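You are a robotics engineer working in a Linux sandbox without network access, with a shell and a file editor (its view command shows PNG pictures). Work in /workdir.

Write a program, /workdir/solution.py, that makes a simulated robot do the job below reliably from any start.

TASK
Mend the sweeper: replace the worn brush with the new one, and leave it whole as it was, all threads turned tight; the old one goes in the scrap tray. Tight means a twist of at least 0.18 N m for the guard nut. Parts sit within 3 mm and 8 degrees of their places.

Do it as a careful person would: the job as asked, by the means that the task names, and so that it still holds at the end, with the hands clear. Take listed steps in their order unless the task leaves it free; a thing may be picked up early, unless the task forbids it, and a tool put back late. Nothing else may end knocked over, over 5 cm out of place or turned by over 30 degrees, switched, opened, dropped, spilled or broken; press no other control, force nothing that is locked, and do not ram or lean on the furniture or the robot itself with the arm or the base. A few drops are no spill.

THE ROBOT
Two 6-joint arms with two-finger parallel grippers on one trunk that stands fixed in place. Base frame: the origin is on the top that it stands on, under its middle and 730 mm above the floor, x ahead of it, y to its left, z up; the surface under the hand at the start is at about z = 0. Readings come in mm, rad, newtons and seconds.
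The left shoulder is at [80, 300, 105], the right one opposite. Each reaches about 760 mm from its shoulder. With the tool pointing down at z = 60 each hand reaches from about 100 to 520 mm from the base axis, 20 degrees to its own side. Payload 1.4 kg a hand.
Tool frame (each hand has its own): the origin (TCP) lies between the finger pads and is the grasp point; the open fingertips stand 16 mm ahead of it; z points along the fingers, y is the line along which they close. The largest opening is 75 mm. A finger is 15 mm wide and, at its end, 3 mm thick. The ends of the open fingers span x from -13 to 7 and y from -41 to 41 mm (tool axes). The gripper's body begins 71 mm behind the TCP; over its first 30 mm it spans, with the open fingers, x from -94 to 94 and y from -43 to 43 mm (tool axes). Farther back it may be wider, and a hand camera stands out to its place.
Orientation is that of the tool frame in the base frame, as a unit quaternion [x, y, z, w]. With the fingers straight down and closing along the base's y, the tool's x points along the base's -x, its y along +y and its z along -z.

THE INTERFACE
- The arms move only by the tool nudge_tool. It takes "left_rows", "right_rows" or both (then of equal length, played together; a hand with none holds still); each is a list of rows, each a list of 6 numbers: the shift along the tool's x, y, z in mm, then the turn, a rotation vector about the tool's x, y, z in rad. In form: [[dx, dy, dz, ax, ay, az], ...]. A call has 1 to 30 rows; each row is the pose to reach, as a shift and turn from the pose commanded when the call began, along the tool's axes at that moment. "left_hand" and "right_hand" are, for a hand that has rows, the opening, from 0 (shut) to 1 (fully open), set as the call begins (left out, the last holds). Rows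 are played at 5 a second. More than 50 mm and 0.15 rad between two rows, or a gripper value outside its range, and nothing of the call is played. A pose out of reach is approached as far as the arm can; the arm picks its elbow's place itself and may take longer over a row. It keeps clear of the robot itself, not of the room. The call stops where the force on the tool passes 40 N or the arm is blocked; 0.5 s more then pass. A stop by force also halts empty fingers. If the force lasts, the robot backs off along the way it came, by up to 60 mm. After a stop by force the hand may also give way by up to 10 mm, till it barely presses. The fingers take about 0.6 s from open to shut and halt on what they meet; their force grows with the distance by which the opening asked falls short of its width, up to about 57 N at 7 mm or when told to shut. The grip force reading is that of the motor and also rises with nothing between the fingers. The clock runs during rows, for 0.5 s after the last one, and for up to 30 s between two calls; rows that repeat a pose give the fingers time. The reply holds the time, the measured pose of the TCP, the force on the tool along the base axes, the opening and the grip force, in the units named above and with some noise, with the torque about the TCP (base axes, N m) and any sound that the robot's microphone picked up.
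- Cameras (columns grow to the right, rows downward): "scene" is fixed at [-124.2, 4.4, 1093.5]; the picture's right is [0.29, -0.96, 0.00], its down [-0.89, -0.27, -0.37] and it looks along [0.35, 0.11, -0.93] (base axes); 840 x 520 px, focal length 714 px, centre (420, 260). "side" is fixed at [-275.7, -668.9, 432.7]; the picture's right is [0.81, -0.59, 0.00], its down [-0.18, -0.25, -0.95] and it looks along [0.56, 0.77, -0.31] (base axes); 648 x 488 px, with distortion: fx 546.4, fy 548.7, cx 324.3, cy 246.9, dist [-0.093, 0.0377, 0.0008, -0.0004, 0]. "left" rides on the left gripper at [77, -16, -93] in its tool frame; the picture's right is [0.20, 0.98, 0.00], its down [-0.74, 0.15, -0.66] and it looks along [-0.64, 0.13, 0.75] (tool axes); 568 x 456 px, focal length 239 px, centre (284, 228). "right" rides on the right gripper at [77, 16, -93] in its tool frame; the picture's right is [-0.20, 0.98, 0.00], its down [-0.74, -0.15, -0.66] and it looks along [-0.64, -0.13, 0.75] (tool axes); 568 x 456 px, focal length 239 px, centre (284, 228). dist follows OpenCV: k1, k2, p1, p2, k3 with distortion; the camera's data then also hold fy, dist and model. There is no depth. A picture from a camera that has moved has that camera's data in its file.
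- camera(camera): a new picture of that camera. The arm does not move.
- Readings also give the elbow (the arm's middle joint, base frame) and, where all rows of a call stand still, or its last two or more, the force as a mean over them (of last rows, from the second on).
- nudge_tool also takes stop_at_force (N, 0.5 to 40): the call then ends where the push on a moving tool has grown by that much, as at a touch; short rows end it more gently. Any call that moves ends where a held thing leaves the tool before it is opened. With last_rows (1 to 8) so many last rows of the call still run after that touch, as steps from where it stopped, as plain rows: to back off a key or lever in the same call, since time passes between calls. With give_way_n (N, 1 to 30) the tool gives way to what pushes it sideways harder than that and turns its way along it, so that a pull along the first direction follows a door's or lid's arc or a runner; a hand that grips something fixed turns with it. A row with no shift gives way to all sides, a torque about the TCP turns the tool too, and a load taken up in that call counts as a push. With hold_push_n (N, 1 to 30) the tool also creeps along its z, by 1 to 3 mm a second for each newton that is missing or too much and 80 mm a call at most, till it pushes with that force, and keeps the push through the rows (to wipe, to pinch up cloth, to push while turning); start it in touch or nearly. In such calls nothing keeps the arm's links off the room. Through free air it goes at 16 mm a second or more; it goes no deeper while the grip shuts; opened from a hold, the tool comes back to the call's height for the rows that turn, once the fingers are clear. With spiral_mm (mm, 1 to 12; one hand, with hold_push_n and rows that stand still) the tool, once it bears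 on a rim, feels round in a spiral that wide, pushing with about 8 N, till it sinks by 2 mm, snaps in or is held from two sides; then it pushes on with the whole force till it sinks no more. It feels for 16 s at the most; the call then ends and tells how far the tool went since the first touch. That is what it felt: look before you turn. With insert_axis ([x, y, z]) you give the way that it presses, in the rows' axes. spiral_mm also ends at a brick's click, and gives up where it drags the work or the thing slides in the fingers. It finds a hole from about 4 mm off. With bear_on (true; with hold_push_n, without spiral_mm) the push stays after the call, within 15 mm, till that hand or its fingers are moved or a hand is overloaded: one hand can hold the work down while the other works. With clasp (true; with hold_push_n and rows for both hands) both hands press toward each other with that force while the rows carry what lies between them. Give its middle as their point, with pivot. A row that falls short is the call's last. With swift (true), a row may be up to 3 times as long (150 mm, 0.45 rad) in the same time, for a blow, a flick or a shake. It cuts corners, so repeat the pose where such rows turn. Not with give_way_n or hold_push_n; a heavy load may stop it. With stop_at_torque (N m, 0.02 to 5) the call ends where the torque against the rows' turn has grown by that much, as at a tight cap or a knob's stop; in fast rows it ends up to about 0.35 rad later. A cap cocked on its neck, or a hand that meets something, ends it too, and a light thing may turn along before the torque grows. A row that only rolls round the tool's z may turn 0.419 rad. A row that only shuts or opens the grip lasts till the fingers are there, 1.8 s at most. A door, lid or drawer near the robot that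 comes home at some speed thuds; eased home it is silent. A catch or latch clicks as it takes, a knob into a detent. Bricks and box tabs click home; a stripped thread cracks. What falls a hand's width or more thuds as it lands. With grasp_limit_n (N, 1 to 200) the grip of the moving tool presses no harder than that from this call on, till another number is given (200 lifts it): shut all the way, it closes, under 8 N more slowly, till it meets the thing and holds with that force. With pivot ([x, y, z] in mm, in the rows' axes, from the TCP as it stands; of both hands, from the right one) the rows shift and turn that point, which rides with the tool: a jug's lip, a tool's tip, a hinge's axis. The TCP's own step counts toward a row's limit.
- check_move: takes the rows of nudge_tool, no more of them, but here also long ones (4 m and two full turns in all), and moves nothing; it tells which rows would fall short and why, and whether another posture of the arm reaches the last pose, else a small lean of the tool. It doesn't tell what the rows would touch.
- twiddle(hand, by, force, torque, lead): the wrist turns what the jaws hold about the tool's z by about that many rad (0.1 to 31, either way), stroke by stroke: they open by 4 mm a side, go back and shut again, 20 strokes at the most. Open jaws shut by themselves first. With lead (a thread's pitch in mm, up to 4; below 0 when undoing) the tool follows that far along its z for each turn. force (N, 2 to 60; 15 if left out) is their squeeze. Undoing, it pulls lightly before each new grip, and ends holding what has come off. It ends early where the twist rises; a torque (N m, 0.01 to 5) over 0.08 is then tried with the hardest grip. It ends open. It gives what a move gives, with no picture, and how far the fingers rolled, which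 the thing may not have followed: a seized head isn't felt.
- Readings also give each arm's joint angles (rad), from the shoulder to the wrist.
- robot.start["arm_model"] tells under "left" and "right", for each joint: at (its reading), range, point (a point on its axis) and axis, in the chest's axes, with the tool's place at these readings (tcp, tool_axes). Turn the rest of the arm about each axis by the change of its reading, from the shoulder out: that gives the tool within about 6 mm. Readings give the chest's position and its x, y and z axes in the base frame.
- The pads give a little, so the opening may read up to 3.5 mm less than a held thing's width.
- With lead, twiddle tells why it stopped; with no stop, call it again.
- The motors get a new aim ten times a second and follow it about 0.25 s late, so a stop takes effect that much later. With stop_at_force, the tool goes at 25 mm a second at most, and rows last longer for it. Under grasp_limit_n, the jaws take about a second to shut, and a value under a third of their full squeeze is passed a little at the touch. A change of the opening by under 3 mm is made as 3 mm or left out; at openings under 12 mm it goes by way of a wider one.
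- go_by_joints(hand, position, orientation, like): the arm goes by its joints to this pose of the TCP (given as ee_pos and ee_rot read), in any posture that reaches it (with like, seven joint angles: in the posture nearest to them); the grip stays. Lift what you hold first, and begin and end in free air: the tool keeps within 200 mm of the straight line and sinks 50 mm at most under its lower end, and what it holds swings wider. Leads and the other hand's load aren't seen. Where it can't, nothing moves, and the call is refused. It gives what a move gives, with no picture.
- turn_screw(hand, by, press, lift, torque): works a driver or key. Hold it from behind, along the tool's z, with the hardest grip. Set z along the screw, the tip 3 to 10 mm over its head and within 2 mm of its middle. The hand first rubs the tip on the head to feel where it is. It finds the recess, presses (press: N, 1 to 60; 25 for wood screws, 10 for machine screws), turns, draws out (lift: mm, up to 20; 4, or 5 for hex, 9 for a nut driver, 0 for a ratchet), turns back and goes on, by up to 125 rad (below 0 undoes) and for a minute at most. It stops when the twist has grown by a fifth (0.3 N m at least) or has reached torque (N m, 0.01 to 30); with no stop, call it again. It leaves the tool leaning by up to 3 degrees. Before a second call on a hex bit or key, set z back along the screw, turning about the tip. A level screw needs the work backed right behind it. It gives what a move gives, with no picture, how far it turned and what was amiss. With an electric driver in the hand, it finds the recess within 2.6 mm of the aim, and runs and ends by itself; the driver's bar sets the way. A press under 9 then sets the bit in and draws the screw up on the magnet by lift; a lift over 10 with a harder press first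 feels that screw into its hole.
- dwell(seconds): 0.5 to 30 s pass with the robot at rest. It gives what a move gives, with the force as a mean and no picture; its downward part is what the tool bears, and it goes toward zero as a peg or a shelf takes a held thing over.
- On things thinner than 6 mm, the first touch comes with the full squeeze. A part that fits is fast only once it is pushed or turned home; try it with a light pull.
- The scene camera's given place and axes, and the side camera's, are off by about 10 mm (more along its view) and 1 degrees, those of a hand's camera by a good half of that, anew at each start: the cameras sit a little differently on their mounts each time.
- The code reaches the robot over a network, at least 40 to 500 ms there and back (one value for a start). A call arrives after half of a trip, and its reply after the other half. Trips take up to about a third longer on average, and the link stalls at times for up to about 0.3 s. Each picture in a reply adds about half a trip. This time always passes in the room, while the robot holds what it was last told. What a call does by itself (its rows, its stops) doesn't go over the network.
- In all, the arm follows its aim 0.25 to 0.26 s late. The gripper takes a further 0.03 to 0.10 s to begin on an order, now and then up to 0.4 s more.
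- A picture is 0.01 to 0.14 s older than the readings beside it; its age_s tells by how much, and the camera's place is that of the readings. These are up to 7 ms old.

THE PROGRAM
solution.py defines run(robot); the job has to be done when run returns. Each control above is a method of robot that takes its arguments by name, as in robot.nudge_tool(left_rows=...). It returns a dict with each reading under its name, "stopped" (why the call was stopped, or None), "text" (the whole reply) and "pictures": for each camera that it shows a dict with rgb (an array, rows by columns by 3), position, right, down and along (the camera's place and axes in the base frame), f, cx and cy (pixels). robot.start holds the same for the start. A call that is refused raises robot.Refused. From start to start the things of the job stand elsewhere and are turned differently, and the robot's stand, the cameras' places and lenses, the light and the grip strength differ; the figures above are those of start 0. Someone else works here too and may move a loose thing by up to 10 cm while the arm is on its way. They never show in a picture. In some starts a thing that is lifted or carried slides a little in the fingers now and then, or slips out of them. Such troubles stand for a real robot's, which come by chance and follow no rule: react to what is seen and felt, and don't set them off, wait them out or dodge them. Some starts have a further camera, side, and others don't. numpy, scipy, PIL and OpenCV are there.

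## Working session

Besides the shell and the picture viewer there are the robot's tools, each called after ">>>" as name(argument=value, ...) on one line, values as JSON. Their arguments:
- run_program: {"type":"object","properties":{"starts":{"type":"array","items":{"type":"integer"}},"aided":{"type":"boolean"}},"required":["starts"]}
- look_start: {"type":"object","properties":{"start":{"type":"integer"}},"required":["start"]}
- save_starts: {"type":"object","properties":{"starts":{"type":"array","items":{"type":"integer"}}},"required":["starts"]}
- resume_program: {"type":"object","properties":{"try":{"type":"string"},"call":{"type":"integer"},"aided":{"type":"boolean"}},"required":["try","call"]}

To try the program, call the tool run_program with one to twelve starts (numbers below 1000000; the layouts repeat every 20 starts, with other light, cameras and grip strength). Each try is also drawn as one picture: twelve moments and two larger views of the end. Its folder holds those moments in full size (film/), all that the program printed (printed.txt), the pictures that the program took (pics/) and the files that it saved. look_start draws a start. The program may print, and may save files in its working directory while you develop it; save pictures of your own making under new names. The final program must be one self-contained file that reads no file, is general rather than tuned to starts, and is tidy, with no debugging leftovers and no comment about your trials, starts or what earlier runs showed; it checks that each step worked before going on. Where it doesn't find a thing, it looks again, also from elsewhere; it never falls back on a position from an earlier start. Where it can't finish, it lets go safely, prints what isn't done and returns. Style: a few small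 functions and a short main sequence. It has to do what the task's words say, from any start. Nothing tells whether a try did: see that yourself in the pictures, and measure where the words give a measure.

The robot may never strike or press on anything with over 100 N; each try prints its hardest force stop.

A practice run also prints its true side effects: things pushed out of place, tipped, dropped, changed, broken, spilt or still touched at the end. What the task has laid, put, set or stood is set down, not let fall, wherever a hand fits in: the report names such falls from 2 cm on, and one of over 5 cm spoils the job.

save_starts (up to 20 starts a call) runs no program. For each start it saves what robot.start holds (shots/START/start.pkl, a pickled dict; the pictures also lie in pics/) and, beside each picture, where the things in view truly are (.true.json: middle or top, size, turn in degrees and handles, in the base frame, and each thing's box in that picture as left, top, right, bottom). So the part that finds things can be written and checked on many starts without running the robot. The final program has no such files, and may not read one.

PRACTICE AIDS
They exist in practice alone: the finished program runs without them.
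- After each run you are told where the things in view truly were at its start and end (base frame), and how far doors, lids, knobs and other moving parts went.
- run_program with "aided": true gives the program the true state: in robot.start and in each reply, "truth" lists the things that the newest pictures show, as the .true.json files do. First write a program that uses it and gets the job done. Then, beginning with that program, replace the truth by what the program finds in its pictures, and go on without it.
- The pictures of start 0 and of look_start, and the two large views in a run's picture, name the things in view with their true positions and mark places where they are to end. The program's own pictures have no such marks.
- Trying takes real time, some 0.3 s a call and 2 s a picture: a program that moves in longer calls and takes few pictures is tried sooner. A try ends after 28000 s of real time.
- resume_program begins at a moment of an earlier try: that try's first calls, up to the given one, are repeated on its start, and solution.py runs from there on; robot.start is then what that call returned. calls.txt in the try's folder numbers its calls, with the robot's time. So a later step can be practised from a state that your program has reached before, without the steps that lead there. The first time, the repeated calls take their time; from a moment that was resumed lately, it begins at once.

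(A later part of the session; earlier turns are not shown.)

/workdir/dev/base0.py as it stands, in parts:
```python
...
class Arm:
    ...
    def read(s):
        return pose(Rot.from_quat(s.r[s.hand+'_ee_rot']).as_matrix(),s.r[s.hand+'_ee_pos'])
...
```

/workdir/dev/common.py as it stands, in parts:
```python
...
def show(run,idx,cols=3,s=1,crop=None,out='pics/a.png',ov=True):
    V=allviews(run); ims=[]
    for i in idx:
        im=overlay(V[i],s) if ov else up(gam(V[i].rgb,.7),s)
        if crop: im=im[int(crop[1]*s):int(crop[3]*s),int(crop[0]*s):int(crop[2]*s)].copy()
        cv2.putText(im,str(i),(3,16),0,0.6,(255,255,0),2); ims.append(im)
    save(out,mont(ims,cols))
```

```bash
cd /workdir; cat src/40_arm.py src/50_bench.py
```

```text
# ---------------------------------------------------------------- an arm

DOWN = np.diag([-1.0, 1.0, -1.0, 1.0])
ERROR_SPREAD = np.r_[np.radians([1.2, 1.4, 1.4, 1.4, 1.2, 2.5]), 12, 12, 1.5, np.radians(1.5)]
ERROR_DRIFT = np.r_[np.radians([0.25, 0.15, 0.2, 0.2, 0.2, 0.2]), 0.4, 0.4, 0.3, np.radians(0.05)]
MOUNT_SLACK = [5, 5, 8, 0.006, 0.006, 0.008]
WIGGLE = np.outer([1, -0.85, 0.7, -0.6, 0.5, -0.4, 0.3, -0.2, 0.1, 0], np.radians([0.9, 0.9, 1.1, 1.45, 1.8, 1.8]))


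class Trouble(Exception):
    """A step didn't work."""


def hand_pose(point, yaw, lean=0.0):
    """Fingers down at that point; lean tips them towards the yaw's direction."""
    return pose(point, yaw * Z) @ pose(turn=-lean * Y) @ DOWN


def step_between(A, B):
    D = inv(A) @ B
    return np.r_[D[:3, 3], turn_of(D)]


def above(T, height):
    return pose(height * Z) @ T


class Arm:
    """Goals are true poses.  `error` holds the joints' offsets and the arm's misplacement (x, y, z, yaw),
    learnt from the hand camera's pictures of the sweeper; `aim` is the pose last commanded."""

    def __init__(self, robot, name):
        self.robot, self.name, self.side = robot, name, 1 if name == "left" else -1
        model, chest = robot.start["arm_model"][name], np.array(robot.start["chest position"])
        self.real = [i for i, axis in enumerate(model["axis"]) if norm(axis) > 0.5]
        self.rest, self.limits, self.axes, self.pivots = (
            np.array(model[key], float)[self.real] for key in ("at", "range", "axis", "point"))
        self.axes, self.pivots = unit(self.axes), self.pivots + chest
        self.rest_pose = frame(model["tcp"] + chest, np.array(model["tool_axes"]).T)
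        self.error, self.doubt = np.zeros(10), np.diag(ERROR_SPREAD ** 2)
        self.load, self.held, self.sag = None, None, np.zeros(3)
        self.take(robot.start)
        self.aim = self.reading
        self.mount = self.given_mount = inv(self.reading) @ View(robot.start["pictures"][name]).eye
        self.mount_fits = []

    def take(self, reply):
        get = lambda key: np.array(reply[f"{self.name}_{key}"], float)
        self.reading = pose(get("ee_pos"), Rotation.from_quat(get("ee_rot")).as_rotvec())
        self.joints, self.width = get("joint angles")[self.real], float(get("width"))
        self.force, self.torque = get("ft_force"), get("ft_torque")

    def chain(self, joints):
        T, axes, pivots = np.eye(4), [], []
        for axis, pivot, angle in zip(self.axes, self.pivots, joints - self.rest):
            axes.append(T[:3, :3] @ axis)
            pivots.append(place(T, pivot))
            link = pose(turn=axis * angle)
            link[:3, 3] = pivot - link[:3, :3] @ pivot
            T = T @ link
        T = T @ self.rest_pose
        return T, np.hstack([np.cross(axes, T[:3, 3] - pivots), axes]).T

    def stand(self, error=None):
        error = self.error if error is None else error
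        return pose(error[6:9], error[9] * Z)

    def true_pose(self, error=None):
        error = self.error if error is None else error
        return self.stand(error) @ self.chain(self.joints + error[:6])[0] @ inv(self.chain(self.joints)[0]) @ self.reading

    def solve(self, goal):
        """Joint readings for a goal, and how far (rad) they are from any limit."""
        goal = inv(self.stand()) @ goal
        joints, way = self.rest.copy(), goal[:3, 3] - self.pivots[0]
        joints[0] += np.arctan2(way[1], way[0]) * self.axes[0, 2]
        across = inv(self.chain(joints)[0])[:3, :3] @ goal[:3, :3]
        roll = np.arctan2(across[1, 0] - across[0, 1], across[0, 0] + across[1, 1])
        joints[5] += roll * np.sign(self.axes[5] @ self.rest_pose[:3, 2])
        for _ in range(25):
            T, slope = self.chain(joints)
            miss = np.r_[goal[:3, 3] - T[:3, 3], cv2.Rodrigues(goal[:3, :3] @ T[:3, :3].T)[0].ravel()]
            if norm(miss[:3]) + 200 * norm(miss[3:]) < 0.02:
                joints = joints - self.error[:6]
                joints[5] = (joints[5] + np.pi) % (2 * np.pi) - np.pi
                room = np.minimum(joints - self.limits[:, 0], self.limits[:, 1] - joints)
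                return joints, min(room.min(), 0.5 * room[2] - 0.1)
            step = np.linalg.solve(slope, miss)
            joints = joints + step * min(1, 0.4 / abs(step).max())
        return joints, -1.0

    def room(self, *goals):
        return min(self.solve(goal)[1] for goal in goals)

    def joints_for(self, goal):
        joints, room = self.solve(goal)
        if room < -0.02:
            raise Trouble(f"the {self.name} arm can't reach {goal[:3, 3].round()}")
        return joints

    def play(self, aims, opening=None, **options):
        """Plays the aims, in short enough rows; tells whether a stop that was asked for ended them."""
        path, longest = [], 2.9 if options.get("swift") else 0.97
        for A, B in zip([self.aim, *aims], aims):
            step = step_between(A, B)
            n = int(max(norm(step[:3]) / 50, norm(step[3:]) / 0.15) / longest) + 1
            path += [A @ pose(*np.split(step * (i + 1) / n, 2)) for i in range(n)]
        if opening is not None:
            options[f"{self.name}_hand"] = float(np.clip(opening / 75, 0, 1))
        for i in range(0, len(path), 30):
            options[f"{self.name}_rows"] = [step_between(self.aim, aim).tolist() for aim in path[i:i + 30]]
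            reply = self.robot.nudge_tool(**options)
            self.take(reply)
            self.aim = self.reading if reply["stopped"] else path[i:i + 30][-1]
            if self.load and self.width < self.load.width - 4.5:
                self.load, lost = None, self.load
                lost.pose = upright(self.true_pose() @ self.held)
                raise Trouble(f"the {lost.name} slipped out")
            if reply["stopped"] and not {"stop_at_force", "stop_at_torque"} & set(options):
                raise Trouble(f"the {self.name} arm {reply['stopped']}")
            if reply["stopped"]:
                return True
        return False

    def aim_for(self, joints):
        return pose(self.sag) @ self.chain(joints)[0]

    def follow(self, goals, opening=None, **options):
        return self.play([self.aim_for(self.joints_for(goal)) for goal in goals], opening, **options)

    def go(self, goal, opening=None, pace=20.0, shake=0.0, wiggle=0.0, **options):
        """Goes by the joints at that pace (mm a row).  A shake on the way and a fading wiggle at the end
        free them of their friction."""
        joints, here = self.joints_for(goal), pose(-self.sag) @ self.aim
        end = self.chain(joints)[0]
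        start = self.joints + np.linalg.solve(self.chain(self.joints)[1], np.r_[
            here[:3, 3] - self.reading[:3, 3], turn_of(here @ inv(self.reading))])
        n = int(max(norm(end[:3, 3] - here[:3, 3]), abs(joints - start).max() * 220) / pace) + 1
        aims = [self.aim_for(start + (joints - start) * i / n + shake * WIGGLE[0] * (-1) ** (n + 1 - i)) for i in range(1, n + 1)]
        for aim, level in zip(aims, np.linspace(here[2, 3], end[2, 3], n + 1)[1:] * (not shake)):
            aim[2, 3] = max(aim[2, 3], level)
        if wiggle:
            aims += [self.aim_for(joints + wiggle * row) for row in WIGGLE]
        return self.play(aims, opening, **options)

    def settle(self, goal):
        """Comes to rest at a goal in free air, and notes how far the arm hangs off its aim there."""
        self.go(goal, pace=8, wiggle=1.0)
        dbg('  settle', (self.aim - self.reading)[:3, 3].round(1), self.sag.round(1))  #D
        self.sag = self.sag + 0.6 * (np.clip((self.aim - self.reading)[:3, 3], -8, 8) - self.sag)

    def grip(self, opening):
        self.play([self.aim] * 4, opening)

    def shot(self):
        return self.robot.camera(camera=self.name)["pictures"][self.name]

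    def situate(self, view):
        view.tool = self.true_pose()
        view.eye = view.tool @ self.mount
        view.hidden = view.cover([place(view.tool, hull) for hull in hand_hulls(self.width)])
        return view

    def calibrate_camera(self, picture):
        """Finds the camera's true place on the hand from the outline of the fingers."""
        view, outline = View(picture), moved(inv(self.given_mount), fingers(self.width))
        fit = search(view, lambda eye: outline, view.eye, MOUNT_SLACK, 30)
        dbg('mount', self.name, fit.count, round(fit.share, 2), (fit.x * MOUNT_SLACK)[:3].round(1))  #D
        if fit.share > 0.6:
            self.mount_fits.append(fit)
            fits = self.mount_fits
            x = np.linalg.solve(sum(f.firmness for f in fits), sum(f.firmness @ f.x for f in fits)) * MOUNT_SLACK
            self.mount = self.given_mount @ inv(pose(x[:3], x[3:]))

    def learn(self, fit):
        """Updates the arm's error from a fit of a thing that is known to stand at the fit's guess."""
        def seen_at(error):
            return step_between(fit.guess, fit.view.tool @ inv(self.true_pose(error)) @ fit.guess) / fit.slack

        here = seen_at(self.error)
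        slope = np.array([(seen_at(self.error + 1e-3 * spread * e) - here) / (1e-3 * spread)
                          for spread, e in zip(ERROR_SPREAD, np.eye(10))]).T
        doubt = self.doubt + np.diag(ERROR_DRIFT ** 2)
        gain = doubt @ slope.T @ inv(slope @ doubt @ slope.T + 4 * inv(fit.firmness))
        self.error = self.error + gain @ (fit.x - here)
        self.doubt = doubt - gain @ slope @ doubt


# ---------------------------------------------------------------- the things, and where they are

SLIDES = [(y, tilt) for y in (-12, -6, 0, 6, 12) for tilt in (-0.12, 0, 0.12)]


def orange(r, g, b):
    return (r > 1.4 * g) & (g > 1.35 * b)


def red(r, g, b):
    return (r > 1.6 * g) & (g < 1.35 * b)


def green(r, g, b):
    return (g > 1.2 * r) & (g > 1.12 * b)


def brown(r, g, b):
    return (r > 1.17 * b) & (r < 1.35 * g) & (r > g) & (g < 0.7 * np.percentile(g, 90))


def black(r, g, b):
    return g < 0.8 * cv2.medianBlur(np.uint8(np.minimum(g, 255)), 41)


class Part:
    """`turns` leave it looking the same, `tip` is the fingertips' height in a grip, `width` their reading."""

    def __init__(self, name, half, tint, outline=None, turns=(), tip=0.0, width=0.0, opening=0.0):
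        self.name, self.half, self.tint, self.outline = name, np.array(half, float), tint, outline
        self.turns, self.tip, self.width, self.opening = turns, tip, width, opening
        self.is_round, self.pose = half[0] == half[1], None

    def hull(self):
        return place(self.pose, box(self.half))

    def grip(self, lean, along=0.0):
        """The hand in the part's frame."""
        T = hand_pose((0, 0, 0), np.pi / 2, lean)
        lowest = place(T, FINGER[1:3] * [1, 0, 1])[:, 2].min()
        return pose(np.array([0, along, self.tip]) - [*place(T, [-3, 0, 10])[:2], lowest]) @ T


def new_nut(name):
    spins = [pose(turn=a * Z) for a in np.radians(np.arange(0, 360, 15))]
    return Part(name, (13, 13, 6), black, nut_outline, spins, -3.5, 24.4, 44.0)


def new_brush(name, tint, channel):
    rolls = [pose(turn=a * Z) @ pose(turn=r * Y) for a in (0, np.pi) for r in np.radians([0, 8, -8, 16, -16])]
    return Part(name, (17, 70, 17), tint, brush_outline(channel), rolls, -6.0, 32.2, 44.0)


class Bench:
    """The arms and the things.  All poses are in a frame that stays with the sweeper if that slides."""

    def __init__(self, robot):
        self.robot = robot
        self.arms = self.left, self.right = Arm(robot, "left"), Arm(robot, "right")
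        self.guard = Part("guard", (29, 110, 4.5), orange, guard_outline, [pose(), pose(turn=np.pi * Z)], -3.0, 56.5, 75.0)
        self.nuts = {arm: new_nut(f"{arm.name} nut") for arm in self.arms}
        self.worn, self.new = new_brush("worn brush", brown, WARM), new_brush("new brush", green, GREEN)
        self.tray = Part("scrap tray", (55, 115, 15), red)
        self.parts = [self.guard, *self.nuts.values(), self.worn, self.new]
        self.sweeper, self.closed = None, True

    def on_sweeper(self, x, y, z):
        return self.sweeper @ pose((x, y, z))

    def outline(self, eye):
        if not self.closed:
            return np.vstack([deck(eye), WELL])
        T = inv(self.sweeper) @ self.guard.pose if self.guard.pose is not None else pose((DECK + 4.5) * Z)
        return np.vstack([deck(eye), moved(T, guard_outline(place(inv(T), eye)))])

    def overview(self):
        return View(self.robot.camera(camera="scene")["pictures"]["scene"])

    def sweeper_in(self, view):
        """The sweeper's pose as a picture shows it, or None."""
        guesses = [] if self.sweeper is None else [self.sweeper]
        if self.closed:
            guards = spot(view, orange, self.guard.half, np.array([360, 0, DECK + 9]), 300)
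            guesses += [above(guess, -DECK - 9) for guess in guards]
        fits = [search(view, self.outline, guess, [40, 40, 15, 0.05, 0.05, 0.1], 80 if guess is self.sweeper else 24)
                for guess in guesses]
        fit = max(fits, key=lambda f: f.count, default=None)
        dbg('sweeper_in', fit and (fit.count, round(fit.share, 2), pv(fit.pose)))  #D
        return fit.pose if fit and fit.share > 0.45 and fit.count > 100 else None

    def put_sweeper(self, seen):
        """Notes where the sweeper stands; what lies on it goes along."""
        new = pose(place(seen, DECK * Z) * [1, 1, 0], yaw_of(seen) * Z)
        for part in self.parts:
            if part.pose is not None and self.over_deck(part.pose):
                part.pose = new @ inv(self.sweeper) @ part.pose
        self.sweeper = new

    def over_deck(self, T):
        return norm((T - self.sweeper)[:2, 3]) < DECK_RADIUS

    def look(self, arm):
        """A picture from the hand, which also tells where the hand truly is and how its load sits."""
        view = arm.situate(View(arm.shot()))
        if arm.load:
            arm.load.pose = view.tool @ arm.held
        in_the_way = [part for part in self.parts if part.pose is not None and not (self.closed and part is self.guard)]
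        view.hidden |= view.cover([part.hull() for part in in_the_way])
        fit = Fit(view, self.outline, self.sweeper, [6, 6, 6, 0.03, 0.03, 0.03], (9, 6, 4, 2.5, 2))
        if fit.share < 0.75 and len(fit.outline) > 80 and self.over_deck(view.tool):
            fit = max(fit, search(view, self.outline, self.sweeper, [15, 15, 15, 0.08, 0.08, 0.08]), key=lambda f: f.count)
        view.anchored = fit.count > 70 and fit.share > 0.55
        _m = self.sweeper @ inv(fit.pose) @ view.tool; _p = view.tool  #D
        if view.anchored:
            arm.learn(fit)
        arm.situate(view)
        keep(view, arm.name, S=self.sweeper, parts={p.name: p.pose for p in self.parts}, held=arm.held if arm.load else None, load=arm.load and arm.load.name, closed=self.closed)  #D
        dbg('look', len(_LOG) - 1, fit.count, round(fit.share, 2), 'surprise', (_m[:3, 3] - _p[:3, 3]).round(1), np.degrees(turn_of(_m @ inv(_p))).round(1), 'at', place(inv(self.sweeper), view.tool[:3, 3]).round(1))  #D
        if arm.load:
            self.check_load(arm, view)
        return view

    def check_load(self, arm, view):
        part, guess = arm.load, view.tool @ arm.held
        still = Fit(view, part.outline, guess, [0.3, 0.3, 0.2, 0.004, 1e-4, 0.004], (3, 2))
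        starts = [guess] + [guess @ pose(y * Y, tilt * X) for y, tilt in SLIDES if still.share < 0.65]
        slid = max((Fit(view, part.outline, T, [1, 5, 3, 0.06, 1e-4, 0.02], (10, 7, 5, 3, 2)) for T in starts), key=lambda f: f.count)
        dbg('  load', part.name, still.count, round(still.share, 2), (still.x * still.slack)[:3].round(1), '|', slid.count, pv(inv(guess) @ slid.pose), 'at', pv(inv(self.sweeper) @ upright(guess)))  #D
        if slid.share > 0.55 and slid.count > (1.25 if part.is_round else 1.08) * still.count:
            arm.held = inv(view.tool) @ slid.pose
            dbg('  SLID')  #D
        part.pose = view.tool @ arm.held

    def refit(self, view, part, guess, height_slack):
        """The part's pose near a guess, or None if it isn't there."""
        slack = [8, 8, height_slack, height_slack / 150, 1e-4, 1e-4 if part.is_round else 0.08]
        fit = Fit(view, part.outline, guess, slack, (9, 6, 4, 2.5, 2))
        if fit.share < 0.7:
            fit = max(fit, search(view, part.outline, guess, slack, 24), key=lambda f: f.count)
        dbg('  refit', part.name, fit.count, round(fit.share, 2), pv(inv(guess) @ fit.pose))  #D
        return upright(fit.pose) if fit.share > 0.55 and fit.count > 25 else None

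    def locate(self, view, part, radius=150):
        """Updates the part's pose from a picture; tells whether it was found."""
        height_slack = 0.5 if self.over_deck(part.pose) else 5
        found = self.refit(view, part, part.pose, height_slack) if part.outline else None
        if found is None:
            for guess in spot(view, part.tint, part.half, part.pose[:3, 3], radius):
                found = self.refit(view, part, guess, height_slack) if part.outline else guess
                if found is not None:
                    break
        if found is not None:
            part.pose = found
        dbg('  locate', part.name, None if found is None else pv(found))  #D
        return found is not None
```

```bash
cd /workdir; cat src/60_moves.py src/70_nuts.py dev/exp3.py dev/hook.py dev/mk.sh
```

```text
# ---------------------------------------------------------------- moving about, picking up and setting down

CLEAR = 108.0
LEANS = np.radians([15, 20, 10, 25])


def lowest(arm, tool):
    """The height of the fingertips or of the load, whichever is lower, with the hand at that pose."""
    low = tool[2, 3] - 16
    return min(low, (tool @ arm.held)[2, 3] - arm.load.half[2]) if arm.load else low


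def travel(bench, arm, goal, opening=None):
    """Up, across and down, no higher than the way needs."""
    here = arm.true_pose()
    level = max(lowest(arm, here), lowest(arm, goal))
    if norm((goal - here)[:2, 3]) > 30 and not (arm.load and bench.over_deck(here) and bench.over_deck(goal)):
        level = CLEAR + 6 * bool(arm.load)
    level = min(level, CLEAR + 6)
    if lowest(arm, here) < level - 4:
        arm.go(above(here, level - lowest(arm, here)), pace=15)
    if lowest(arm, goal) < level - 4:
        arm.go(above(goal, level - lowest(arm, goal)), opening)
        arm.go(goal, pace=8)
    else:
        arm.go(goal, opening)


def home_pose(arm, turn=0.0):
    return pose(arm.pivots[0] * [1, 1, 0], turn * Z) @ hand_pose((150, 35 * arm.side, 170), 0, np.radians(8))


def go_home(bench, arm):
    if norm(step_between(arm.true_pose(), home_pose(arm))[:3]) > 30:
        travel(bench, arm, home_pose(arm))


def make_way_for(bench, arm):
    for other in bench.arms:
        if other is not arm:
            go_home(bench, other)


def ease(bench, arm, hand):
    """How well a pose of the hand, and the way down to it, suit the arm."""
    joints, room = arm.solve(hand)
    if room > 0:
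        room = min(room, arm.room(above(hand, max(30, CLEAR + 25 - hand[2, 3]))))
    body = place(inv(bench.sweeper) @ hand, corners(20, 0, -71, 72, 40))
    if any((norm(body[:, :2], axis=1) < DECK_RADIUS + 25) & (body[:, 2] < 100)):
        room = min(room, 0.02)
    return min(room, 0.16) - 0.01 * abs(joints[5]) - 0.25 * abs(hand[2, 1])


def best_turn(bench, arm, part, T, grip):
    """The ease of the best way to hold the part at that pose, and the part's pose turned that way."""
    return max(((ease(bench, arm, T @ turn @ grip), T @ turn) for turn in part.turns), key=lambda option: option[0])


def best_grip(bench, arm, part, sites):
    """The ease of the grip that serves best at all these poses of the part, and that grip."""
    options = []
    for along in (0, -20) if len(part.turns) > 2 and not part.is_round else (0,):
        for rank, lean in enumerate(LEANS):
            grip = part.grip(lean, along)
            worst = min(best_turn(bench, arm, part, T, grip)[0] for T in sites)
            options.append((worst - 0.012 * rank + 0.001 * along, grip))
    return max(options, key=lambda option: option[0])


def firm_look(bench, arm):
    """A look at the sweeper; if it isn't where it was, it is searched."""
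    view = bench.look(arm)
    if not view.anchored:
        find_sweeper(bench, arm)
        raise Trouble("the sweeper wasn't where it had been")
    return view


def find_sweeper(bench, arm):
    seen = bench.sweeper_in(bench.overview())
    for turn in (-0.6, -1.0, -0.2):
        if seen is not None:
            bench.put_sweeper(seen)
            way = (bench.sweeper[:3, 3] - arm.pivots[0]) * [1, 1, 0]
            goal = hand_pose(arm.pivots[0] * [1, 1, 0] + unit(way) * (norm(way) - 110) + 165 * Z,
                             np.arctan2(way[1], way[0]), np.radians(15))
        else:
            goal = home_pose(arm, turn * arm.side)
        arm.go(goal)
        was_near, seen = seen is not None, bench.sweeper_in(arm.situate(View(arm.shot())))
        if was_near and seen is not None:
            bench.put_sweeper(seen)
            return bench.look(arm)
    raise Trouble("the sweeper wasn't found")


def find(bench, arm, part):
    """Searches the table for a part, from the arm's rest and from above."""
    for turn in (0, -0.5, 0.5):
        travel(bench, arm, home_pose(arm, turn * arm.side))
        if bench.locate(bench.look(arm), part, 260):
            return
    raise Trouble(f"the {part.name} wasn't found")


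def pick(bench, arm, part, grip):
    """Takes the part in that grip and lifts it a little."""
    make_way_for(bench, arm)
    for gap, wiggle in ((45, 0), (part.half[2] - part.tip + 7, 1)):
        for _ in range(3):
            expected = best_turn(bench, arm, part, part.pose, grip)[1]
            travel(bench, arm, above(expected @ grip, gap), part.opening)
            if wiggle:
                arm.settle(above(expected @ grip, gap))
            if not bench.locate(bench.look(arm), part):
                find(bench, arm, part)
            elif norm((part.pose - expected)[:2, 3]) < (4 if wiggle else 15):
                break
        else:
            raise Trouble(f"the {part.name} wasn't found")
    part.pose = best_turn(bench, arm, part, part.pose, grip)[1]
    hand = part.pose @ grip
    arm.go(above(hand, gap), wiggle=0.5)
    arm.go(hand, pace=3, shake=0.4, wiggle=0.4)
    if (arm.true_pose() - hand)[2, 3] > 3:
        raise Trouble(f"the fingers met something over the {part.name}")
    arm.grip(part.width - (5 if part.is_round else 7))
    dbg('pick', part.name, arm.width, pv(inv(hand) @ arm.true_pose()))  #D
    if abs(arm.width - part.width) > 2.5:
        raise Trouble(f"the fingers missed the {part.name}")
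    view = bench.look(arm)
    fit = Fit(view, part.outline, part.pose, [3, 3, 0.3 if bench.over_deck(part.pose) else 3, 0.006, 1e-4, 0.02], (8, 6, 4, 2.5, 2))
    arm.load, arm.held = part, inv(view.tool) @ (fit.pose if fit.share > 0.55 else part.pose)
    dbg('held', fit.count, round(fit.share, 2), pv(grip @ arm.held))  #D
    if arm.go(above(view.tool, gap + 8), pace=4, stop_at_force=14):
        raise Trouble(f"the {part.name} didn't come free")


def let_go(arm):
    part, arm.load = arm.load, None
    part.pose = upright(arm.true_pose() @ arm.held)
    arm.grip(part.opening)
    arm.sag = np.zeros(3)
    arm.go(above(arm.true_pose(), 2 * part.half[2] + 12), pace=6)


def set_down(bench, arm, target, gap=10.0):
    """Carries the load to that pose, lowers it till it bears, and lets go."""
    part = arm.load
    target = best_turn(bench, arm, part, target, inv(arm.held))[1]
    travel(bench, arm, above(target @ inv(arm.held), gap))
    bench.look(arm)
    arm.go(above(target @ inv(arm.held), gap), wiggle=0.6)
    if not arm.go(above(target @ inv(arm.held), -16), pace=2, stop_at_force=4):
        raise Trouble(f"nothing bore the {part.name}")
    dbg('set', part.name, pv(inv(target) @ arm.true_pose() @ arm.held))  #D
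    let_go(arm)


def hover(bench, arm, target, height):
    """Brings the load to rest squarely over its place."""
    for _ in range(4):
        arm.settle(above(target @ inv(arm.held), height))
        firm_look(bench, arm)
        dbg('hover', arm.load.name, pv(inv(target) @ arm.load.pose))  #D
        miss = place(arm.load.pose, box(arm.load.half)) - place(above(target, height), box(arm.load.half))
        if norm(miss[:, :2], axis=1).max() < 1.2 and abs(miss[:, 2]).max() < 3:
            return


def seat(bench, arm, target, catch):
    """Lowers the load into its place; it can catch on something up to `catch` above that."""
    part = arm.load
    target = best_turn(bench, arm, part, target, inv(arm.held))[1]
    travel(bench, arm, above(target @ inv(arm.held), catch + 12))
    firm_look(bench, arm)
    for attempt in range(8):
        hover(bench, arm, target, catch + 5)
        goal = target @ inv(arm.held)
        arm.go(above(goal, catch - 6), pace=1.5, shake=0.4, wiggle=0.5)
        firm_look(bench, arm)
        dbg('seat down', attempt, part.name, pv(inv(target) @ part.pose), arm.force)  #D
        if place(inv(target) @ part.pose, [part.half[1] * Y, -part.half[1] * Y])[:, 2].max() < catch - 2.5:
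            arm.go(above(goal, -5), pace=2.5, shake=0.4, wiggle=0.5)
            firm_look(bench, arm)
            dbg('seat home', attempt, part.name, pv(inv(target) @ part.pose), arm.force)  #D
            if (part.pose - target)[2, 3] < 2:
                arm.go(above(goal, -1))
                return
    raise Trouble(f"the {part.name} didn't go into its place")


# ---------------------------------------------------------------- the nuts

PITCH, NUT_HOME = 1.0, DECK + 9 + 6


def stroke_plan(arm, nut, stud, grips):
    """A grip, and the turns about the stud between which the arm can stroke with it."""
    way = stud[:3, 3] - arm.pivots[0]
    middle, options = np.arctan2(way[1], way[0]) - np.pi / 2 - yaw_of(stud), []
    for grip in grips:
        ends = []
        for sign in (-1, 1):
            angle = middle
            while abs(angle - middle) < 1.25 and arm.room(
                    *[above(stud @ pose(turn=(angle + 0.13 * sign) * Z) @ grip, h) for h in (-3, 22)]) > 0.06:
                angle += 0.13 * sign
            ends.append(angle)
        options.append((grip, *ends))
        if ends[1] - ends[0] > 2.1:
            break
    best = max(options, key=lambda option: option[2] - option[1])
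    dbg('strokes', np.degrees([np.arccos(-best[0][2, 2]), best[1] - middle, best[2] - middle]).round())  #D
    if best[2] - best[1] < 0.6:
        raise Trouble(f"the {arm.name} arm has no room to turn the {nut.name}")
    return best


def nut_hand(stud, grip, angle, height):
    return stud @ pose(height * Z, angle * Z) @ grip


def swing(arm, stud, grip, angles, heights, opening, step=0.28, wait=4, **options):
    """Sets the opening, then turns the hand about the stud."""
    shares = np.linspace(0, 1, int(abs(angles[1] - angles[0]) / step) + 2)
    goals = [nut_hand(stud, grip, np.interp(s, (0, 1), angles), np.interp(s, (0, 1), heights))
             for s in [0] * (wait - 1) + [*shares, 1]]
    return arm.follow(goals, opening, swift=step > 0.15, **options)


def comes_along(arm, hand):
    """Pulls lightly; tells whether the nut follows."""
    before = arm.reading[2, 3]
    arm.follow([above(hand, h) for h in (3.5, 7, 7, 7)])
    dbg('pull', round(arm.reading[2, 3] - before, 1), arm.force)  #D
    return arm.reading[2, 3] - before > 2.5


def unscrew(bench, arm):
    """Turns the nut off its stud and ends holding it."""
    make_way_for(bench, arm)
    nut, stud = bench.nuts[arm], bench.on_sweeper(0, arm.side * STUD, NUT_HOME)
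    grips = [nut.grip(lean) for lean in LEANS]
    grip, first, last = stroke_plan(arm, nut, stud, grips)
    travel(bench, arm, nut_hand(stud, grip, (first + last) / 2, 32), 44)
    firm_look(bench, arm)
    grip, first, last = stroke_plan(arm, nut, stud, grips)
    for angle in (last, (first + last) / 2, first):
        arm.go(nut_hand(stud, grip, angle, 22))
        firm_look(bench, arm)
    arm.go(nut_hand(stud, grip, first, 16), wiggle=1)
    arm.go(nut_hand(stud, grip, first, 0), pace=5)
    height, rise = 0.0, (last - first) / (2 * np.pi) * PITCH
    while height < 12:
        swing(arm, stud, grip, (first, last), (height, height + rise), nut.width - 4.5, 0.28 if height else 0.14)
        height += rise
        if abs(arm.width - nut.width) > 2.5:
            raise Trouble(f"the fingers missed the {nut.name}")
        if height > 3 and comes_along(arm, nut_hand(stud, grip, last, height)):
            arm.load, arm.held = nut, inv(grip)
            if not arm.go(nut_hand(stud, grip, last, height + 12), pace=3, stop_at_force=7):
                return
            arm.load = None
        swing(arm, stud, grip, (last, first), (height, height), 44)
    raise Trouble(f"the {nut.name} didn't come off")


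def tr(robot,*names):
    dbg('TRUE',[(x['name'][-5:],x['centre'],x.get('yaw'),x.get('tilt'),x.get('foot_top_z')) for x in robot.last.get('truth',[]) if 'centre' in x and x['name'] in names])
def pk(b,a,p,d): pick(b,a,p,best_grip(b,a,p,[p.pose,d])[1])
def run(robot):
    b=Bench(robot)
    for arm in b.arms:
        arm.calibrate_camera(robot.start['pictures'][arm.name])
        arm.go(home_pose(arm),44,pace=20)
        arm.calibrate_camera(arm.shot())
    find_sweeper(b,b.left)
    b.guard.pose=b.on_sweeper(0,0,DECK+4.5); b.worn.pose=b.on_sweeper(0,0,66.7)
    for arm in b.arms: b.nuts[arm].pose=b.on_sweeper(0,arm.side*STUD,NUT_HOME)
    for arm in b.arms:
        unscrew(b,arm); b.look(arm); tr(robot,'guard nut')
        set_down(b,arm,b.on_sweeper(-127,arm.side*60,DECK+6)); b.locate(b.look(arm),b.nuts[arm]); tr(robot,'guard nut')
    state(b,'nuts')
    park=b.on_sweeper(-66,0,DECK+4.5); home=b.guard.pose
    ga=max(b.arms,key=lambda a:best_grip(b,a,b.guard,[home,park])[0])
    pk(b,ga,b.guard,park); b.closed=False; set_down(b,ga,park); b.locate(b.look(ga),b.guard); tr(robot,'brush guard')
    state(b,'guard')
    make_way_for(b,b.left); b.tray.pose=pose((260,310,15)); find(b,b.left,b.tray); tr(robot,'scrap tray')
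    pk(b,b.left,b.worn,above(b.tray.pose,6))
    T=best_turn(b,b.left,b.worn,above(b.tray.pose,6),inv(b.left.held))[1]
    travel(b,b.left,above(T@inv(b.left.held),80)); b.locate(b.look(b.left),b.tray); tr(robot,'scrap tray','worn brush')
    set_down(b,b.left,above(b.tray.pose,6),20); b.look(b.left); tr(robot,'scrap tray','worn brush')
    state(b,'worn')
    make_way_for(b,b.right); b.new.pose=pose((300,-320,25)); find(b,b.right,b.new); tr(robot,'brush')
    pk(b,b.right,b.new,b.on_sweeper(0,0,66.7)); b.look(b.right); tr(robot,'brush','brush holder')
    state(b,'new held')
    seat(b,b.right,b.on_sweeper(0,0,66.7),22.5); let_go(b.right); b.locate(b.look(b.right),b.new); tr(robot,'brush','upturned sweeper')
    state(b,'new')
    pk(b,ga,b.guard,home); state(b,'guard held')
    seat(b,ga,home,18); let_go(ga); b.locate(b.look(ga),b.guard); tr(robot,'brush guard','upturned sweeper'); b.closed=True
    state(b,'closed')
    for arm in b.arms:
        nut,stud=b.nuts[arm],b.on_sweeper(0,arm.side*STUD,NUT_HOME)
        grip,first,last=stroke_plan(arm,nut,stud,[nut.grip(l) for l in LEANS])
        pick(b,arm,nut,grip); state(b,'nut held')
        T=stud@pose(6*Z,last*Z)
        travel(b,arm,above(T@inv(arm.held),13)); firm_look(b,arm)
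        hover(b,arm,T,7); grip=inv(arm.held)
        arm.go(above(T@grip,-4),pace=1.5,shake=0.4,wiggle=0.5); firm_look(b,arm); dbg('ON',pv(inv(T)@nut.pose),arm.force); tr(robot,'guard nut')
        h=6; rise=(last-first)/6.283
        for k in range(3):
            swing(arm,stud,grip,(last,first),(h-4,h-4-rise),nut.width-4.5,0.14); h-=rise
            b.look(arm); tr(robot,'guard nut')
            if comes_along(arm,nut_hand(stud,grip,first,h)):
                h+=rise; swing(arm,stud,grip,(first,last),(h-4,h-4),None,0.14); dbg('NOT ENGAGED')
            else: break
        arm.load=None; state(b,'engaged')
        while h>0.95:
            swing(arm,stud,grip,(first,last),(h,h),44)
            swing(arm,stud,grip,(last,first),(h,h-rise),nut.width-4.5,0.14,stop_at_torque=0.25); h-=rise
            dbg('RUN',round(h,2),arm.torque,round(place(arm.true_pose(),inv(grip)[:3,3])[2]-87,1))
        b.look(arm); tr(robot,'guard nut'); state(b,'nearly')
        done=False
        for k in range(5):
            swing(arm,stud,grip,(first,last),(h,h),44); arm.grip(nut.width-4.5); a=last
            while a>first+0.1 and not done:
                a-=0.12; arm.follow([nut_hand(stud,grip,a,h)]*3); lag=turn_of(arm.aim@inv(arm.reading))[2]
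                dbg('TQ',round(np.degrees(last-a)),arm.torque,round(np.degrees(lag),1))
                done=abs(arm.torque[2])>0.45
            h-=rise; b.look(arm); tr(robot,'guard nut')
            if done: break
        state(b,'tight'); arm.grip(44); arm.go(nut_hand(stud,grip,a,30),pace=6); b.look(arm); tr(robot,'guard nut')

# ---- development only
import pickle as _pk, traceback as _tb
_LOG=[]; _N=[0]; _F=open('dbg.txt','w')
def dbg(*a):
    print(*a,file=_F); _F.flush()
def pv(T): return f'{T[:3,3].round(1)} {np.degrees(turn_of(T)).round(1)}'
np.set_printoptions(suppress=True,linewidth=200)
class _Spy:
    def __init__(s,r): s._r=r; s.start=r.start; s.Refused=r.Refused; s.n=0
    def __getattr__(s,k):
        f=getattr(s._r,k)
        def g(**a):
            r=f(**a); s.n+=1
            txt=[l for l in r['text'].split('\n') if not l.startswith(('left_','right_','chest','clock','taken','left joints','right joints'))]
            h='left' if ('left_rows' in a or a.get('hand')=='left') else 'right'
            aa={x:(f'{len(y)}x{np.round(y[-1],2).tolist()}' if x.endswith('_rows') and x!='last_rows' else (round(y,2) if isinstance(y,float) else y)) for x,y in a.items()}
            dbg(f'  [{s.n}]',k,aa,*([f"t={r['clock']} p={r[h+'_ee_pos']} F={r[h+'_ft_force']} M={r[h+'_ft_torque']} w={r[h+'_width']} g={r[h+'_gripper_force']}"] if 'clock' in r else []),*txt)
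            s.last=r; _N[0]=s.n
            return r
        return g
def keep(view,name,**k):
    _LOG.append(dict(name=name,rgb=view.rgb,f=view.f,centre=view.centre,eye=view.eye.copy(),tool=getattr(view,'tool',None),hidden=np.packbits(view.hidden),**k))
_run=run
def run(robot):
    try: _run(_Spy(robot))
    except Exception:
        dbg(_tb.format_exc()); raise
    finally: _pk.dump(_LOG,open('views.pkl','wb'))

def truth(robot,*names):
    r=robot.camera(camera='scene'); t=r.get('truth') or []
    dbg('TRUTH',[(x['name'],x['centre'],x.get('yaw'),x.get('tilt'),x.get('foot_top_z')) for x in t if 'centre' in x and x['name'] in names])
    return t
def state(b,name=''):
    _LOG.append(dict(name='state '+name,n=_N[0],S=b.sweeper,closed=b.closed,parts={p.name:p.pose for p in b.parts+[b.tray]},
        arms=[dict(mount=a.mount,error=a.error,doubt=a.doubt,aim=a.aim,given_mount=a.given_mount,held=a.held,load=a.load and a.load.name) for a in b.arms]))
    dbg('STATE',name,_N[0])
#!/bin/bash
cd /workdir; cat src/[0-8]*.py "$@" dev/hook.py > solution.py; python3 -m pyflakes solution.py 2>/dev/null | grep -v redefinition; python3 -c "import ast;ast.parse(open('solution.py').read())"
```

```bash
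cd /workdir; for s in 1 9; do echo == $s; sed -n '/^ON /,$p' runs/007_start$s/dbg.txt | grep -v '^  File\|^    \|^ *~' | cut -c1-420; done; echo == 0; grep -B12 -A3 'Traceback' runs/007_start0/dbg.txt | cut -c1-400; echo == 6;  grep -v '^  \[' runs/007_start6/dbg.txt | grep -B22 Traceback | cut -c1-300
```

```text
== 1
ON [ 3.  -0.3  3.3] [ 0.7 -0.7 -0.5] [ 1.1 -1.1  2.7]
TRUE [('d nut', [400.0, 34.0, 96.0], 29.0, 1, [90.0, 102.0]), ('d nut', [272.0, -120.0, 78.0], -63.0, 0, [72.0, 84.0])]
  [260] nudge_tool {'swift': False, 'left_hand': 0.27, 'left_rows': '22x[-10.5, 6.47, 7.05, 0.8, -0.01, 2.19]'} t=637.7 p=[407.2, 50.1, 108.1] F=[-1.0, 1.1, -0.3] M=[0.0, -0.01, 0.02] w=24.8 g=43.3 head pan, tilt: [0.054, 1.096]
  [261] camera {'camera': 'left'}
look 63 318 0.84 surprise [2.  3.1 0.2] [ 0.6 -0.5  0.1] at [  4.2 105.1 108.5]
  load left nut 42 0.93 [-0.  0.  0.] | 42 [-0.   0.   0.1] [0.6 0.  0. ] at [ 2.8 97.7 96.1] [  0.    0.  166.7]
TRUE [('d nut', [401.0, 37.0, 96.0], -104.0, 1, [90.0, 103.0]), ('d nut', [272.0, -120.0, 78.0], -63.0, 0, [72.0, 84.0])]
  [262] nudge_tool {'left_rows': '4x[-6.33, -1.62, -9.52, 0.01, -0.01, -0.0]'} t=639.9 p=[405.1, 50.3, 114.9] F=[-0.7, 0.6, -0.1] M=[0.02, 0.0, 0.0] w=24.8 g=43.3 head pan, tilt: [0.054, 1.096]
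pull 6.8 [-0.7  0.6 -0.1]
  [263] nudge_tool {'swift': False, 'left_rows': '22x[-8.95, -3.16, 12.59, -0.8, 0.0, -2.2]'} t=645.4 p=[416.3, 48.7, 109.8] F=[-0.4, -0.3, 0.4] M=[-0.02, -0.02, 0.0] w=18.5 g=0.1 head pan, tilt: [0.054, 1.096] stopped in row 21 (left hand): the held thing left the tool; the commanded pose is now the measured one
Traceback (most recent call last):
<run_path>.Trouble: the left nut slipped out

== 9
ON [3.6 0.7 4.3] [ 0.2 -1.2 -0.4] [ 0.3 -1.1  3.4]
TRUE [('d nut', [403.0, 135.0, 96.0], 1.0, 2, [90.0, 103.0]), ('d nut', [270.0, -21.0, 78.0], -52.0, 0, [72.0, 84.0])]
  [261] nudge_tool {'swift': False, 'left_hand': 0.27, 'left_rows': '24x[-9.28, 4.14, 3.49, 0.68, 0.02, 2.51]'} t=633.4 p=[401.6, 138.0, 112.2] F=[-0.2, 1.1, 1.4] M=[-0.03, 0.02, 0.0] w=24.1 g=34.0
  [262] camera {'camera': 'left'}
look 66 319 0.89 surprise [1.4 1.7 0.4] [ 0.  -0.4 -0.1] at [  3.4 101.7 111.1]
  load left nut 42 0.88 [0.  0.2 0. ] | 43 [-0.2  1.5 -1.2] [-0.1  0.  -0. ] at [ 2.5 96.4 97.3] [  0.    0.  168.3]
TRUE [('d nut', [401.0, 133.0, 96.0], -147.0, 2, [90.0, 103.0]), ('d nut', [270.0, -21.0, 78.0], -52.0, 0, [72.0, 84.0])]
  [263] nudge_tool {'left_rows': '4x[-4.5, -0.93, -9.73, 0.01, -0.0, -0.0]'} t=635.6 p=[398.4, 139.2, 116.2] F=[-0.9, 0.7, -0.2] M=[-0.01, 0.02, -0.01] w=24.1 g=34.2
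pull 4.0 [-0.9  0.7 -0.2]
  [264] nudge_tool {'swift': False, 'left_rows': '24x[-7.42, -1.25, 12.8, -0.68, -0.02, -2.51]'} t=641.2 p=[406.7, 138.0, 110.8] F=[1.0, 1.5, 0.1] M=[0.06, -0.05, 0.01] w=20.0 g=0.3 stopped in row 23 (left hand): the held thing left the tool; the commanded pose is now the measured one
Traceback (most recent call last):
<run_path>.Trouble: the left arm stopped in row 23 (left hand): the held thing left the tool; the commanded pose is now the measured one

== 0
look 17 339 0.89 surprise [ 0.1 -0.8  0.1] [-0.   0.1 -0.1] at [  2.3   6.2 103. ]
  refit guard 260 0.99 [ 0.1  0.  -0.2] [-0.1  0.  -0. ]
  locate guard [300.9  86.1  76.6] [0. 0. 1.]
  [133] nudge_tool {'left_rows': '11x[-0.06, -1.26, -0.74, -0.0, 0.0, -0.0]'} t=344.1 p=[298.8, 94.0, 103.6] F=[-0.3, 0.4, -0.4] M=[0.01, 0.03, -0.03] w=74.9 g=0.0
  [134] nudge_tool {'left_rows': '15x[4.1, 0.27, 13.91, 0.0, -0.0, -0.0]'} t=347.7 p=[300.4, 92.5, 91.2] F=[-0.2, 0.4, 0.3] M=[-0.03, 0.01, -0.04] w=74.9 g=0.0
  [135] nudge_tool {'left_hand': 0.66, 'left_rows': '4x[0.0, 0.0, 0.0, -0.0, 0.0, -0.0]'} t=349.3 p=[299.1, 93.0, 91.1] F=[-0.3, -0.4, 0.5] M=[-0.09, -0.05, 0.0] w=56.6 g=56.7
pick guard 56.6 [-0.1  0.  -0.2] [-0.   0.1 -0.1]
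  [136] camera {'camera': 'left'}
look 18 294 0.93 surprise [ 0.2  0.1 -0.2] [-0.   0.1 -0.1] at [ 0.4  5.9 90. ]
held 231 0.98 [ 0.1  0.1 -0.2] [ 0.2  0.1 -0. ]
  [137] nudge_tool {'stop_at_force': 14, 'left_rows': '6x[-6.49, -0.42, -21.77, -0.0, 0.0, -0.0]'} t=351.3 p=[298.4, 93.8, 108.0] F=[-0.5, 0.8, -2.0] M=[0.02, -0.02, -0.02] w=56.6 g=56.3
  [138] nudge_tool {'left_rows': '4x[2.84, -66.97, 6.15, 0.0, 0.0, 0.0]'} t=352.7 p=[232.8, 92.9, 106.7] F=[1.5, -1.1, 0.9] M=[0.06, 0.01, -0.03] w=46.7 g=0.0 stopped in row 4 (left hand): the held thing left the tool; the commanded pose is now the measured one
Traceback (most recent call last):
  File "solution.py", line 1017, in run
    try: _run(_Spy(robot))
         ~~~~^^^^^^^^^^^^^
== 6
  refit guard 236 0.9 [0.1 0.4 0.5] [ 0.  -0.   0.1]
  locate guard [340.5 -95.6  76.4] [0.  0.  3.9]
TRUE [('guard', [335.0, -108.0, 77.0], -89.0, 0, [72.0, 81.0])]
STATE guard 152
look 22 10 0.17 surprise [8.8 6.6 4. ] [ 0.   0.5 -0.2] at [-169.7  441.4  172.2]
  locate scrap tray [290. 220.  15.] [0. 0. 4.]
TRUE [(' tray', [310.0, 210.0, 15.0], -90.0, 0, [0.0, 30.0])]
look 23 311 0.95 surprise [ 0.  1. -1.] [-0.3  0.4 -0.1] at [ -4.3  30.6 122.7]
  refit worn brush 64 0.47 [-0.8  0.5  0. ] [ 0.1 -0.  -0.1]
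  refit worn brush 67 0.49 [4.  0.4 0. ] [0.1 0.  3.2]
  locate worn brush None
look 24 70 0.86 surprise [-3.1 -2.7  7.1] [ 0.2 -1.3  0.3] at [-166.4  441.9  174.5]
  refit worn brush 0 0.0 [-0.  0.  0.] [0. 0. 0.]
  locate worn brush None
look 25 60 0.94 surprise [ 1.9 -0.8  4.3] [-0.2 -0.8  0. ] at [-174.1  364.8  172.7]
  refit worn brush 51 0.34 [-27.3  13.3  -0.2] [-0.   0.  -2.5]
  refit worn brush 50 0.32 [-16.8   6.7  -0.1] [-0.  -0.   1.7]
  refit worn brush 30 0.29 [-1.   8.7 -0. ] [-0.  -0.   3.3]
  locate worn brush None
look 26 0 0.0 surprise [-0. -0.  0.] [-0.  0. -0.] at [-200.3  509.7  172.9]
  refit worn brush 0 0.0 [-0.  0.  0.] [0. 0. 0.]
  locate worn brush None
Traceback (most recent call last):
```

```bash
cd /workdir; cat dev/common.py; cat dev/exp_common.py; ls runs/007_start1 runs/007_start1/film; cat runs/007_start1/printed.txt | tail -40
```

```text
import sys,glob,pickle,json; sys.path.insert(0,'/workdir/dev')
def dbg(*a,**k): pass
keep=dbg
for _f in sorted(glob.glob('/workdir/src/[0-8]*.py')): exec(compile(open(_f).read(),_f,'exec'))
def logs(run):
    out=[]
    for r in pickle.load(open(run+'/log.pkl','rb')):
        for c,p in r['pictures'].items():
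            p=dict(p); h=r['hand']; p['hand']=h; p['cam']=c; p['name']=r['name']; p['read']=r['read']; p['cmd']=r['cmd']; p['truth']=r.get('truth'); p['run']=run
            p['w']=r['read'][h+'_width']; p['tool']=pose(r['read'][h+'_ee_pos'],Rotation.from_quat(r['read'][h+'_ee_rot']).as_rotvec())
            out.append(p)
    return out
def loadpic(f):
    p=json.load(open(f[:-4]+'.json')); p['rgb']=cv2.imread(f)[:,:,::-1].copy(); return p
def mont(ims,cols):
    h=max(i.shape[0] for i in ims);w=max(i.shape[1] for i in ims); rows=-(-len(ims)//cols)
    M=np.zeros((rows*h,cols*w,3),np.uint8)
    for k,i in enumerate(ims): M[k//cols*h:k//cols*h+i.shape[0],k%cols*w:k%cols*w+i.shape[1]]=i
    return M
def gam(im,g=0.6): return (255*(im/255.)**g).astype(np.uint8)
def up(im,s): return cv2.resize(im,None,fx=s,fy=s,interpolation=cv2.INTER_CUBIC if s>1 else cv2.INTER_AREA)
def save(f,im): cv2.imwrite(f,np.ascontiguousarray(im[:,:,::-1]))
def draw(fits,s=1,text=''):
    if not isinstance(fits,list): fits=[fits]
    v=fits[0].view; im=gam(v.rgb,0.7); im[v.hidden>0]//=2; im=up(im,s)
    for f in fits:
        for p,h in zip(f.view.project(place(f.pose,f.outline[:,:3])),f.hits):
            cv2.circle(im,tuple((p*s*4-2).astype(int)),3,(0,255,0) if h else (255,0,255),-1,cv2.LINE_AA,2)
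    cv2.putText(im,text+' '.join(f'{f.count} {f.share:.2f}' for f in fits),(3,14),0,0.5,(255,255,0),1)
    return im
def ortho(v,z,x0,x1,y0,y1,s,T=np.eye(4)):
    A,B=np.meshgrid(np.arange(x1,x0,-1/s),np.arange(y1,y0,-1/s),indexing='ij')
    uv=v.project(place(T,np.stack([A,B,A*0+z],-1))).astype(np.float32)
    return cv2.remap(v.rgb,uv[...,0]-0.5,uv[...,1]-0.5,cv2.INTER_CUBIC)
def pv(T): return f'{T[:3,3].round(1)} {np.degrees(turn_of(T)).round(1)}'
np.set_printoptions(suppress=True,linewidth=200)
def views(run):
    out=[]
    for d in pickle.load(open(run+'/views.pkl','rb')):
        if 'eye' not in d: continue
        e=d['eye']; v=View(dict(rgb=d['rgb'],f=d['f'],cx=d['centre'][0],cy=d['centre'][1],position=e[:3,3],right=e[:3,0],down=e[:3,1],along=e[:3,2]))
        v.tool=d['tool']; v.hidden=np.unpackbits(d['hidden'])[:v.hidden.size].reshape(v.hidden.shape); v.name=d['name']; v.d=d; out.append(v)
    return out
def allviews(run):
    D=pickle.load(open(run+'/views.pkl','rb')); it=iter(views(run)); return [next(it) if 'eye' in d else d for d in D]
OUT=dict(guard=guard_outline,**{'left nut':nut_outline,'right nut':nut_outline,'worn brush':brush_outline(WARM),'new brush':brush_outline(GREEN)})
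def overlay(v,s=1,g=.7):
    im=up(gam(v.rgb,g),s); d=v.d
    def dots(T,shape,col):
        o=moved(T,shape(place(inv(T),v.eye[:3,3]))); ok=place(inv(v.eye),o[:,:3])[:,2]>20
        for p in v.project(o[ok,:3]):
            if abs(p).max()<3000: cv2.circle(im,tuple((p*s*4-2).astype(int)),3,col,-1,cv2.LINE_AA,2)
    dots(d['S'],deck if d['closed'] else lambda e:np.vstack([deck(e),WELL]),(0,255,255))
    for n,T in d['parts'].items():
        if n==d['load']: dots(v.tool@d['held'],OUT[n],(255,0,255))
        elif T is not None and n in OUT: dots(T,OUT[n],(255,255,0))
    return im
def show(run,idx,cols=3,s=1,crop=None,out='pics/a.png',ov=True):
    V=allviews(run); ims=[]
    for i in idx:
        im=overlay(V[i],s) if ov else up(gam(V[i].rgb,.7),s)
        if crop: im=im[int(crop[1]*s):int(crop[3]*s),int(crop[0]*s):int(crop[2]*s)].copy()
        cv2.putText(im,str(i),(3,16),0,0.6,(255,255,0),2); ims.append(im)
    save(out,mont(ims,cols))
rad=np.radians
def setup(robot):
    sw=[t for t in robot.start['truth'] if t['name']=='upturned sweeper'][0]['centre']
    S=pose([sw[0],sw[1],0])
    arms=[Arm(robot,'left'),Arm(robot,'right')]
    for a in arms: a.calibrate_camera([(robot.start['pictures'][a.name],a.width)])
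    return S,arms
def look(a,S,shape=None,name='',big=False):
    shape=shape or whole_sweeper
    v=a.picture(); pred=v.tool.copy()
    f=search(v,shape,S,[15,15,15,.08,.08,.08]) if big else Fit(v,shape,S,[6,6,6,.03,.03,.03],(9,6,4,2.5,2))
    m=S@inv(f.pose)@pred
    a.learn(f); keep(v,name,S=S)
    dbg('look',name,f.count,round(f.share,2),'surprise',(m[:3,3]-pred[:3,3]).round(1),np.degrees(turn_of(m@inv(pred))).round(1),'left',(m[:3,3]-v.tool[:3,3]).round(2),'at',place(inv(S),v.tool[:3,3]).round(1),'z',np.degrees(v.tool[:2,2]).round(1))
    return v
runs/007_start1:
calls.txt
dbg.txt
film
film.png
pics
printed.txt
solution.py
views.pkl

runs/007_start1/film:
00_0s.png
01_21s.png
02_48s.png
03_87s.png
04_121s.png
05_158s.png
06_196s.png
07_255s.png
08_322s.png
09_426s.png
10_530s.png
11_646s.png
Traceback (most recent call last):
  File "solution.py", line 1017, in run
    try: _run(_Spy(robot))
         ~~~~^^^^^^^^^^^^^
  File "solution.py", line 974, in run
    h+=rise; swing(arm,stud,grip,(first,last),(h-4,h-4),None,0.14); dbg('NOT ENGAGED')
             ~~~~~^^^^^^^^^^^^^^^^^^^^^^^^^^^^^^^^^^^^^^^^^^^^^^^^
  File "solution.py", line 887, in swing
    return arm.follow(goals, opening, swift=step > 0.15, **options)
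           ~~~~~~~~~~^^^^^^^^^^^^^^^^^^^^^^^^^^^^^^^^^^^^^^^^^^^^^^
  File "solution.py", line 441, in follow
    return self.play([self.aim_for(self.joints_for(goal)) for goal in goals], opening, **options)
           ~~~~~~~~~^^^^^^^^^^^^^^^^^^^^^^^^^^^^^^^^^^^^^^^^^^^^^^^^^^^^^^^^^^^^^^^^^^^^^^^^^^^^^
  File "solution.py", line 430, in play
    raise Trouble(f"the {lost.name} slipped out")
<run_path>.Trouble: the left nut slipped out
```

```bash
cd /workdir; grep -B14 '^ON ' runs/007_start1/dbg.txt | grep '^  \[' | cut -c1-260;  grep -B14 '^ON ' runs/007_start9/dbg.txt | grep '^  \[' | cut -c1-260; python3 -c "
exec(open('dev/common.py').read())
show('runs/007_start1',[56,61,62,63],2,3,(180,160,400,380))
"; ls runs/007_start1/pics | tail -3
```

```text
  [255] camera {'camera': 'left'}
  [256] nudge_tool {'left_rows': '11x[-0.64, -0.71, -1.55, -0.0, -0.0, 0.0]'} t=626.9 p=[398.6, 40.0, 113.3] F=[-1.7, 1.2, -0.6] M=[-0.01, 0.02, 0.0] w=24.8 g=43.4 head pan, tilt: [0.054, 1.096]
  [257] camera {'camera': 'left'}
  [258] nudge_tool {'left_rows': '18x[3.06, -0.67, 9.95, 0.0, -0.0, -0.0]'} t=631.9 p=[401.5, 38.8, 109.9] F=[1.1, -1.1, 2.7] M=[-0.04, 0.0, 0.03] w=24.8 g=43.3 head pan, tilt: [0.054, 1.096]
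  [259] camera {'camera': 'left'}
  [256] camera {'camera': 'left'}
  [257] nudge_tool {'left_rows': '11x[0.94, 0.81, 0.18, 0.0, -0.0, 0.0]'} t=622.5 p=[396.6, 129.8, 114.5] F=[1.2, 0.3, -0.8] M=[0.01, 0.0, 0.01] w=24.1 g=34.7
  [258] camera {'camera': 'left'}
  [259] nudge_tool {'left_rows': '17x[2.3, -0.02, 10.02, 0.0, -0.0, 0.0]'} t=627.2 p=[400.3, 128.3, 112.8] F=[0.3, -1.1, 3.4] M=[0.03, 0.0, 0.04] w=24.1 g=34.3
  [260] camera {'camera': 'left'}
303_left.png
305_left.json
305_left.png
```

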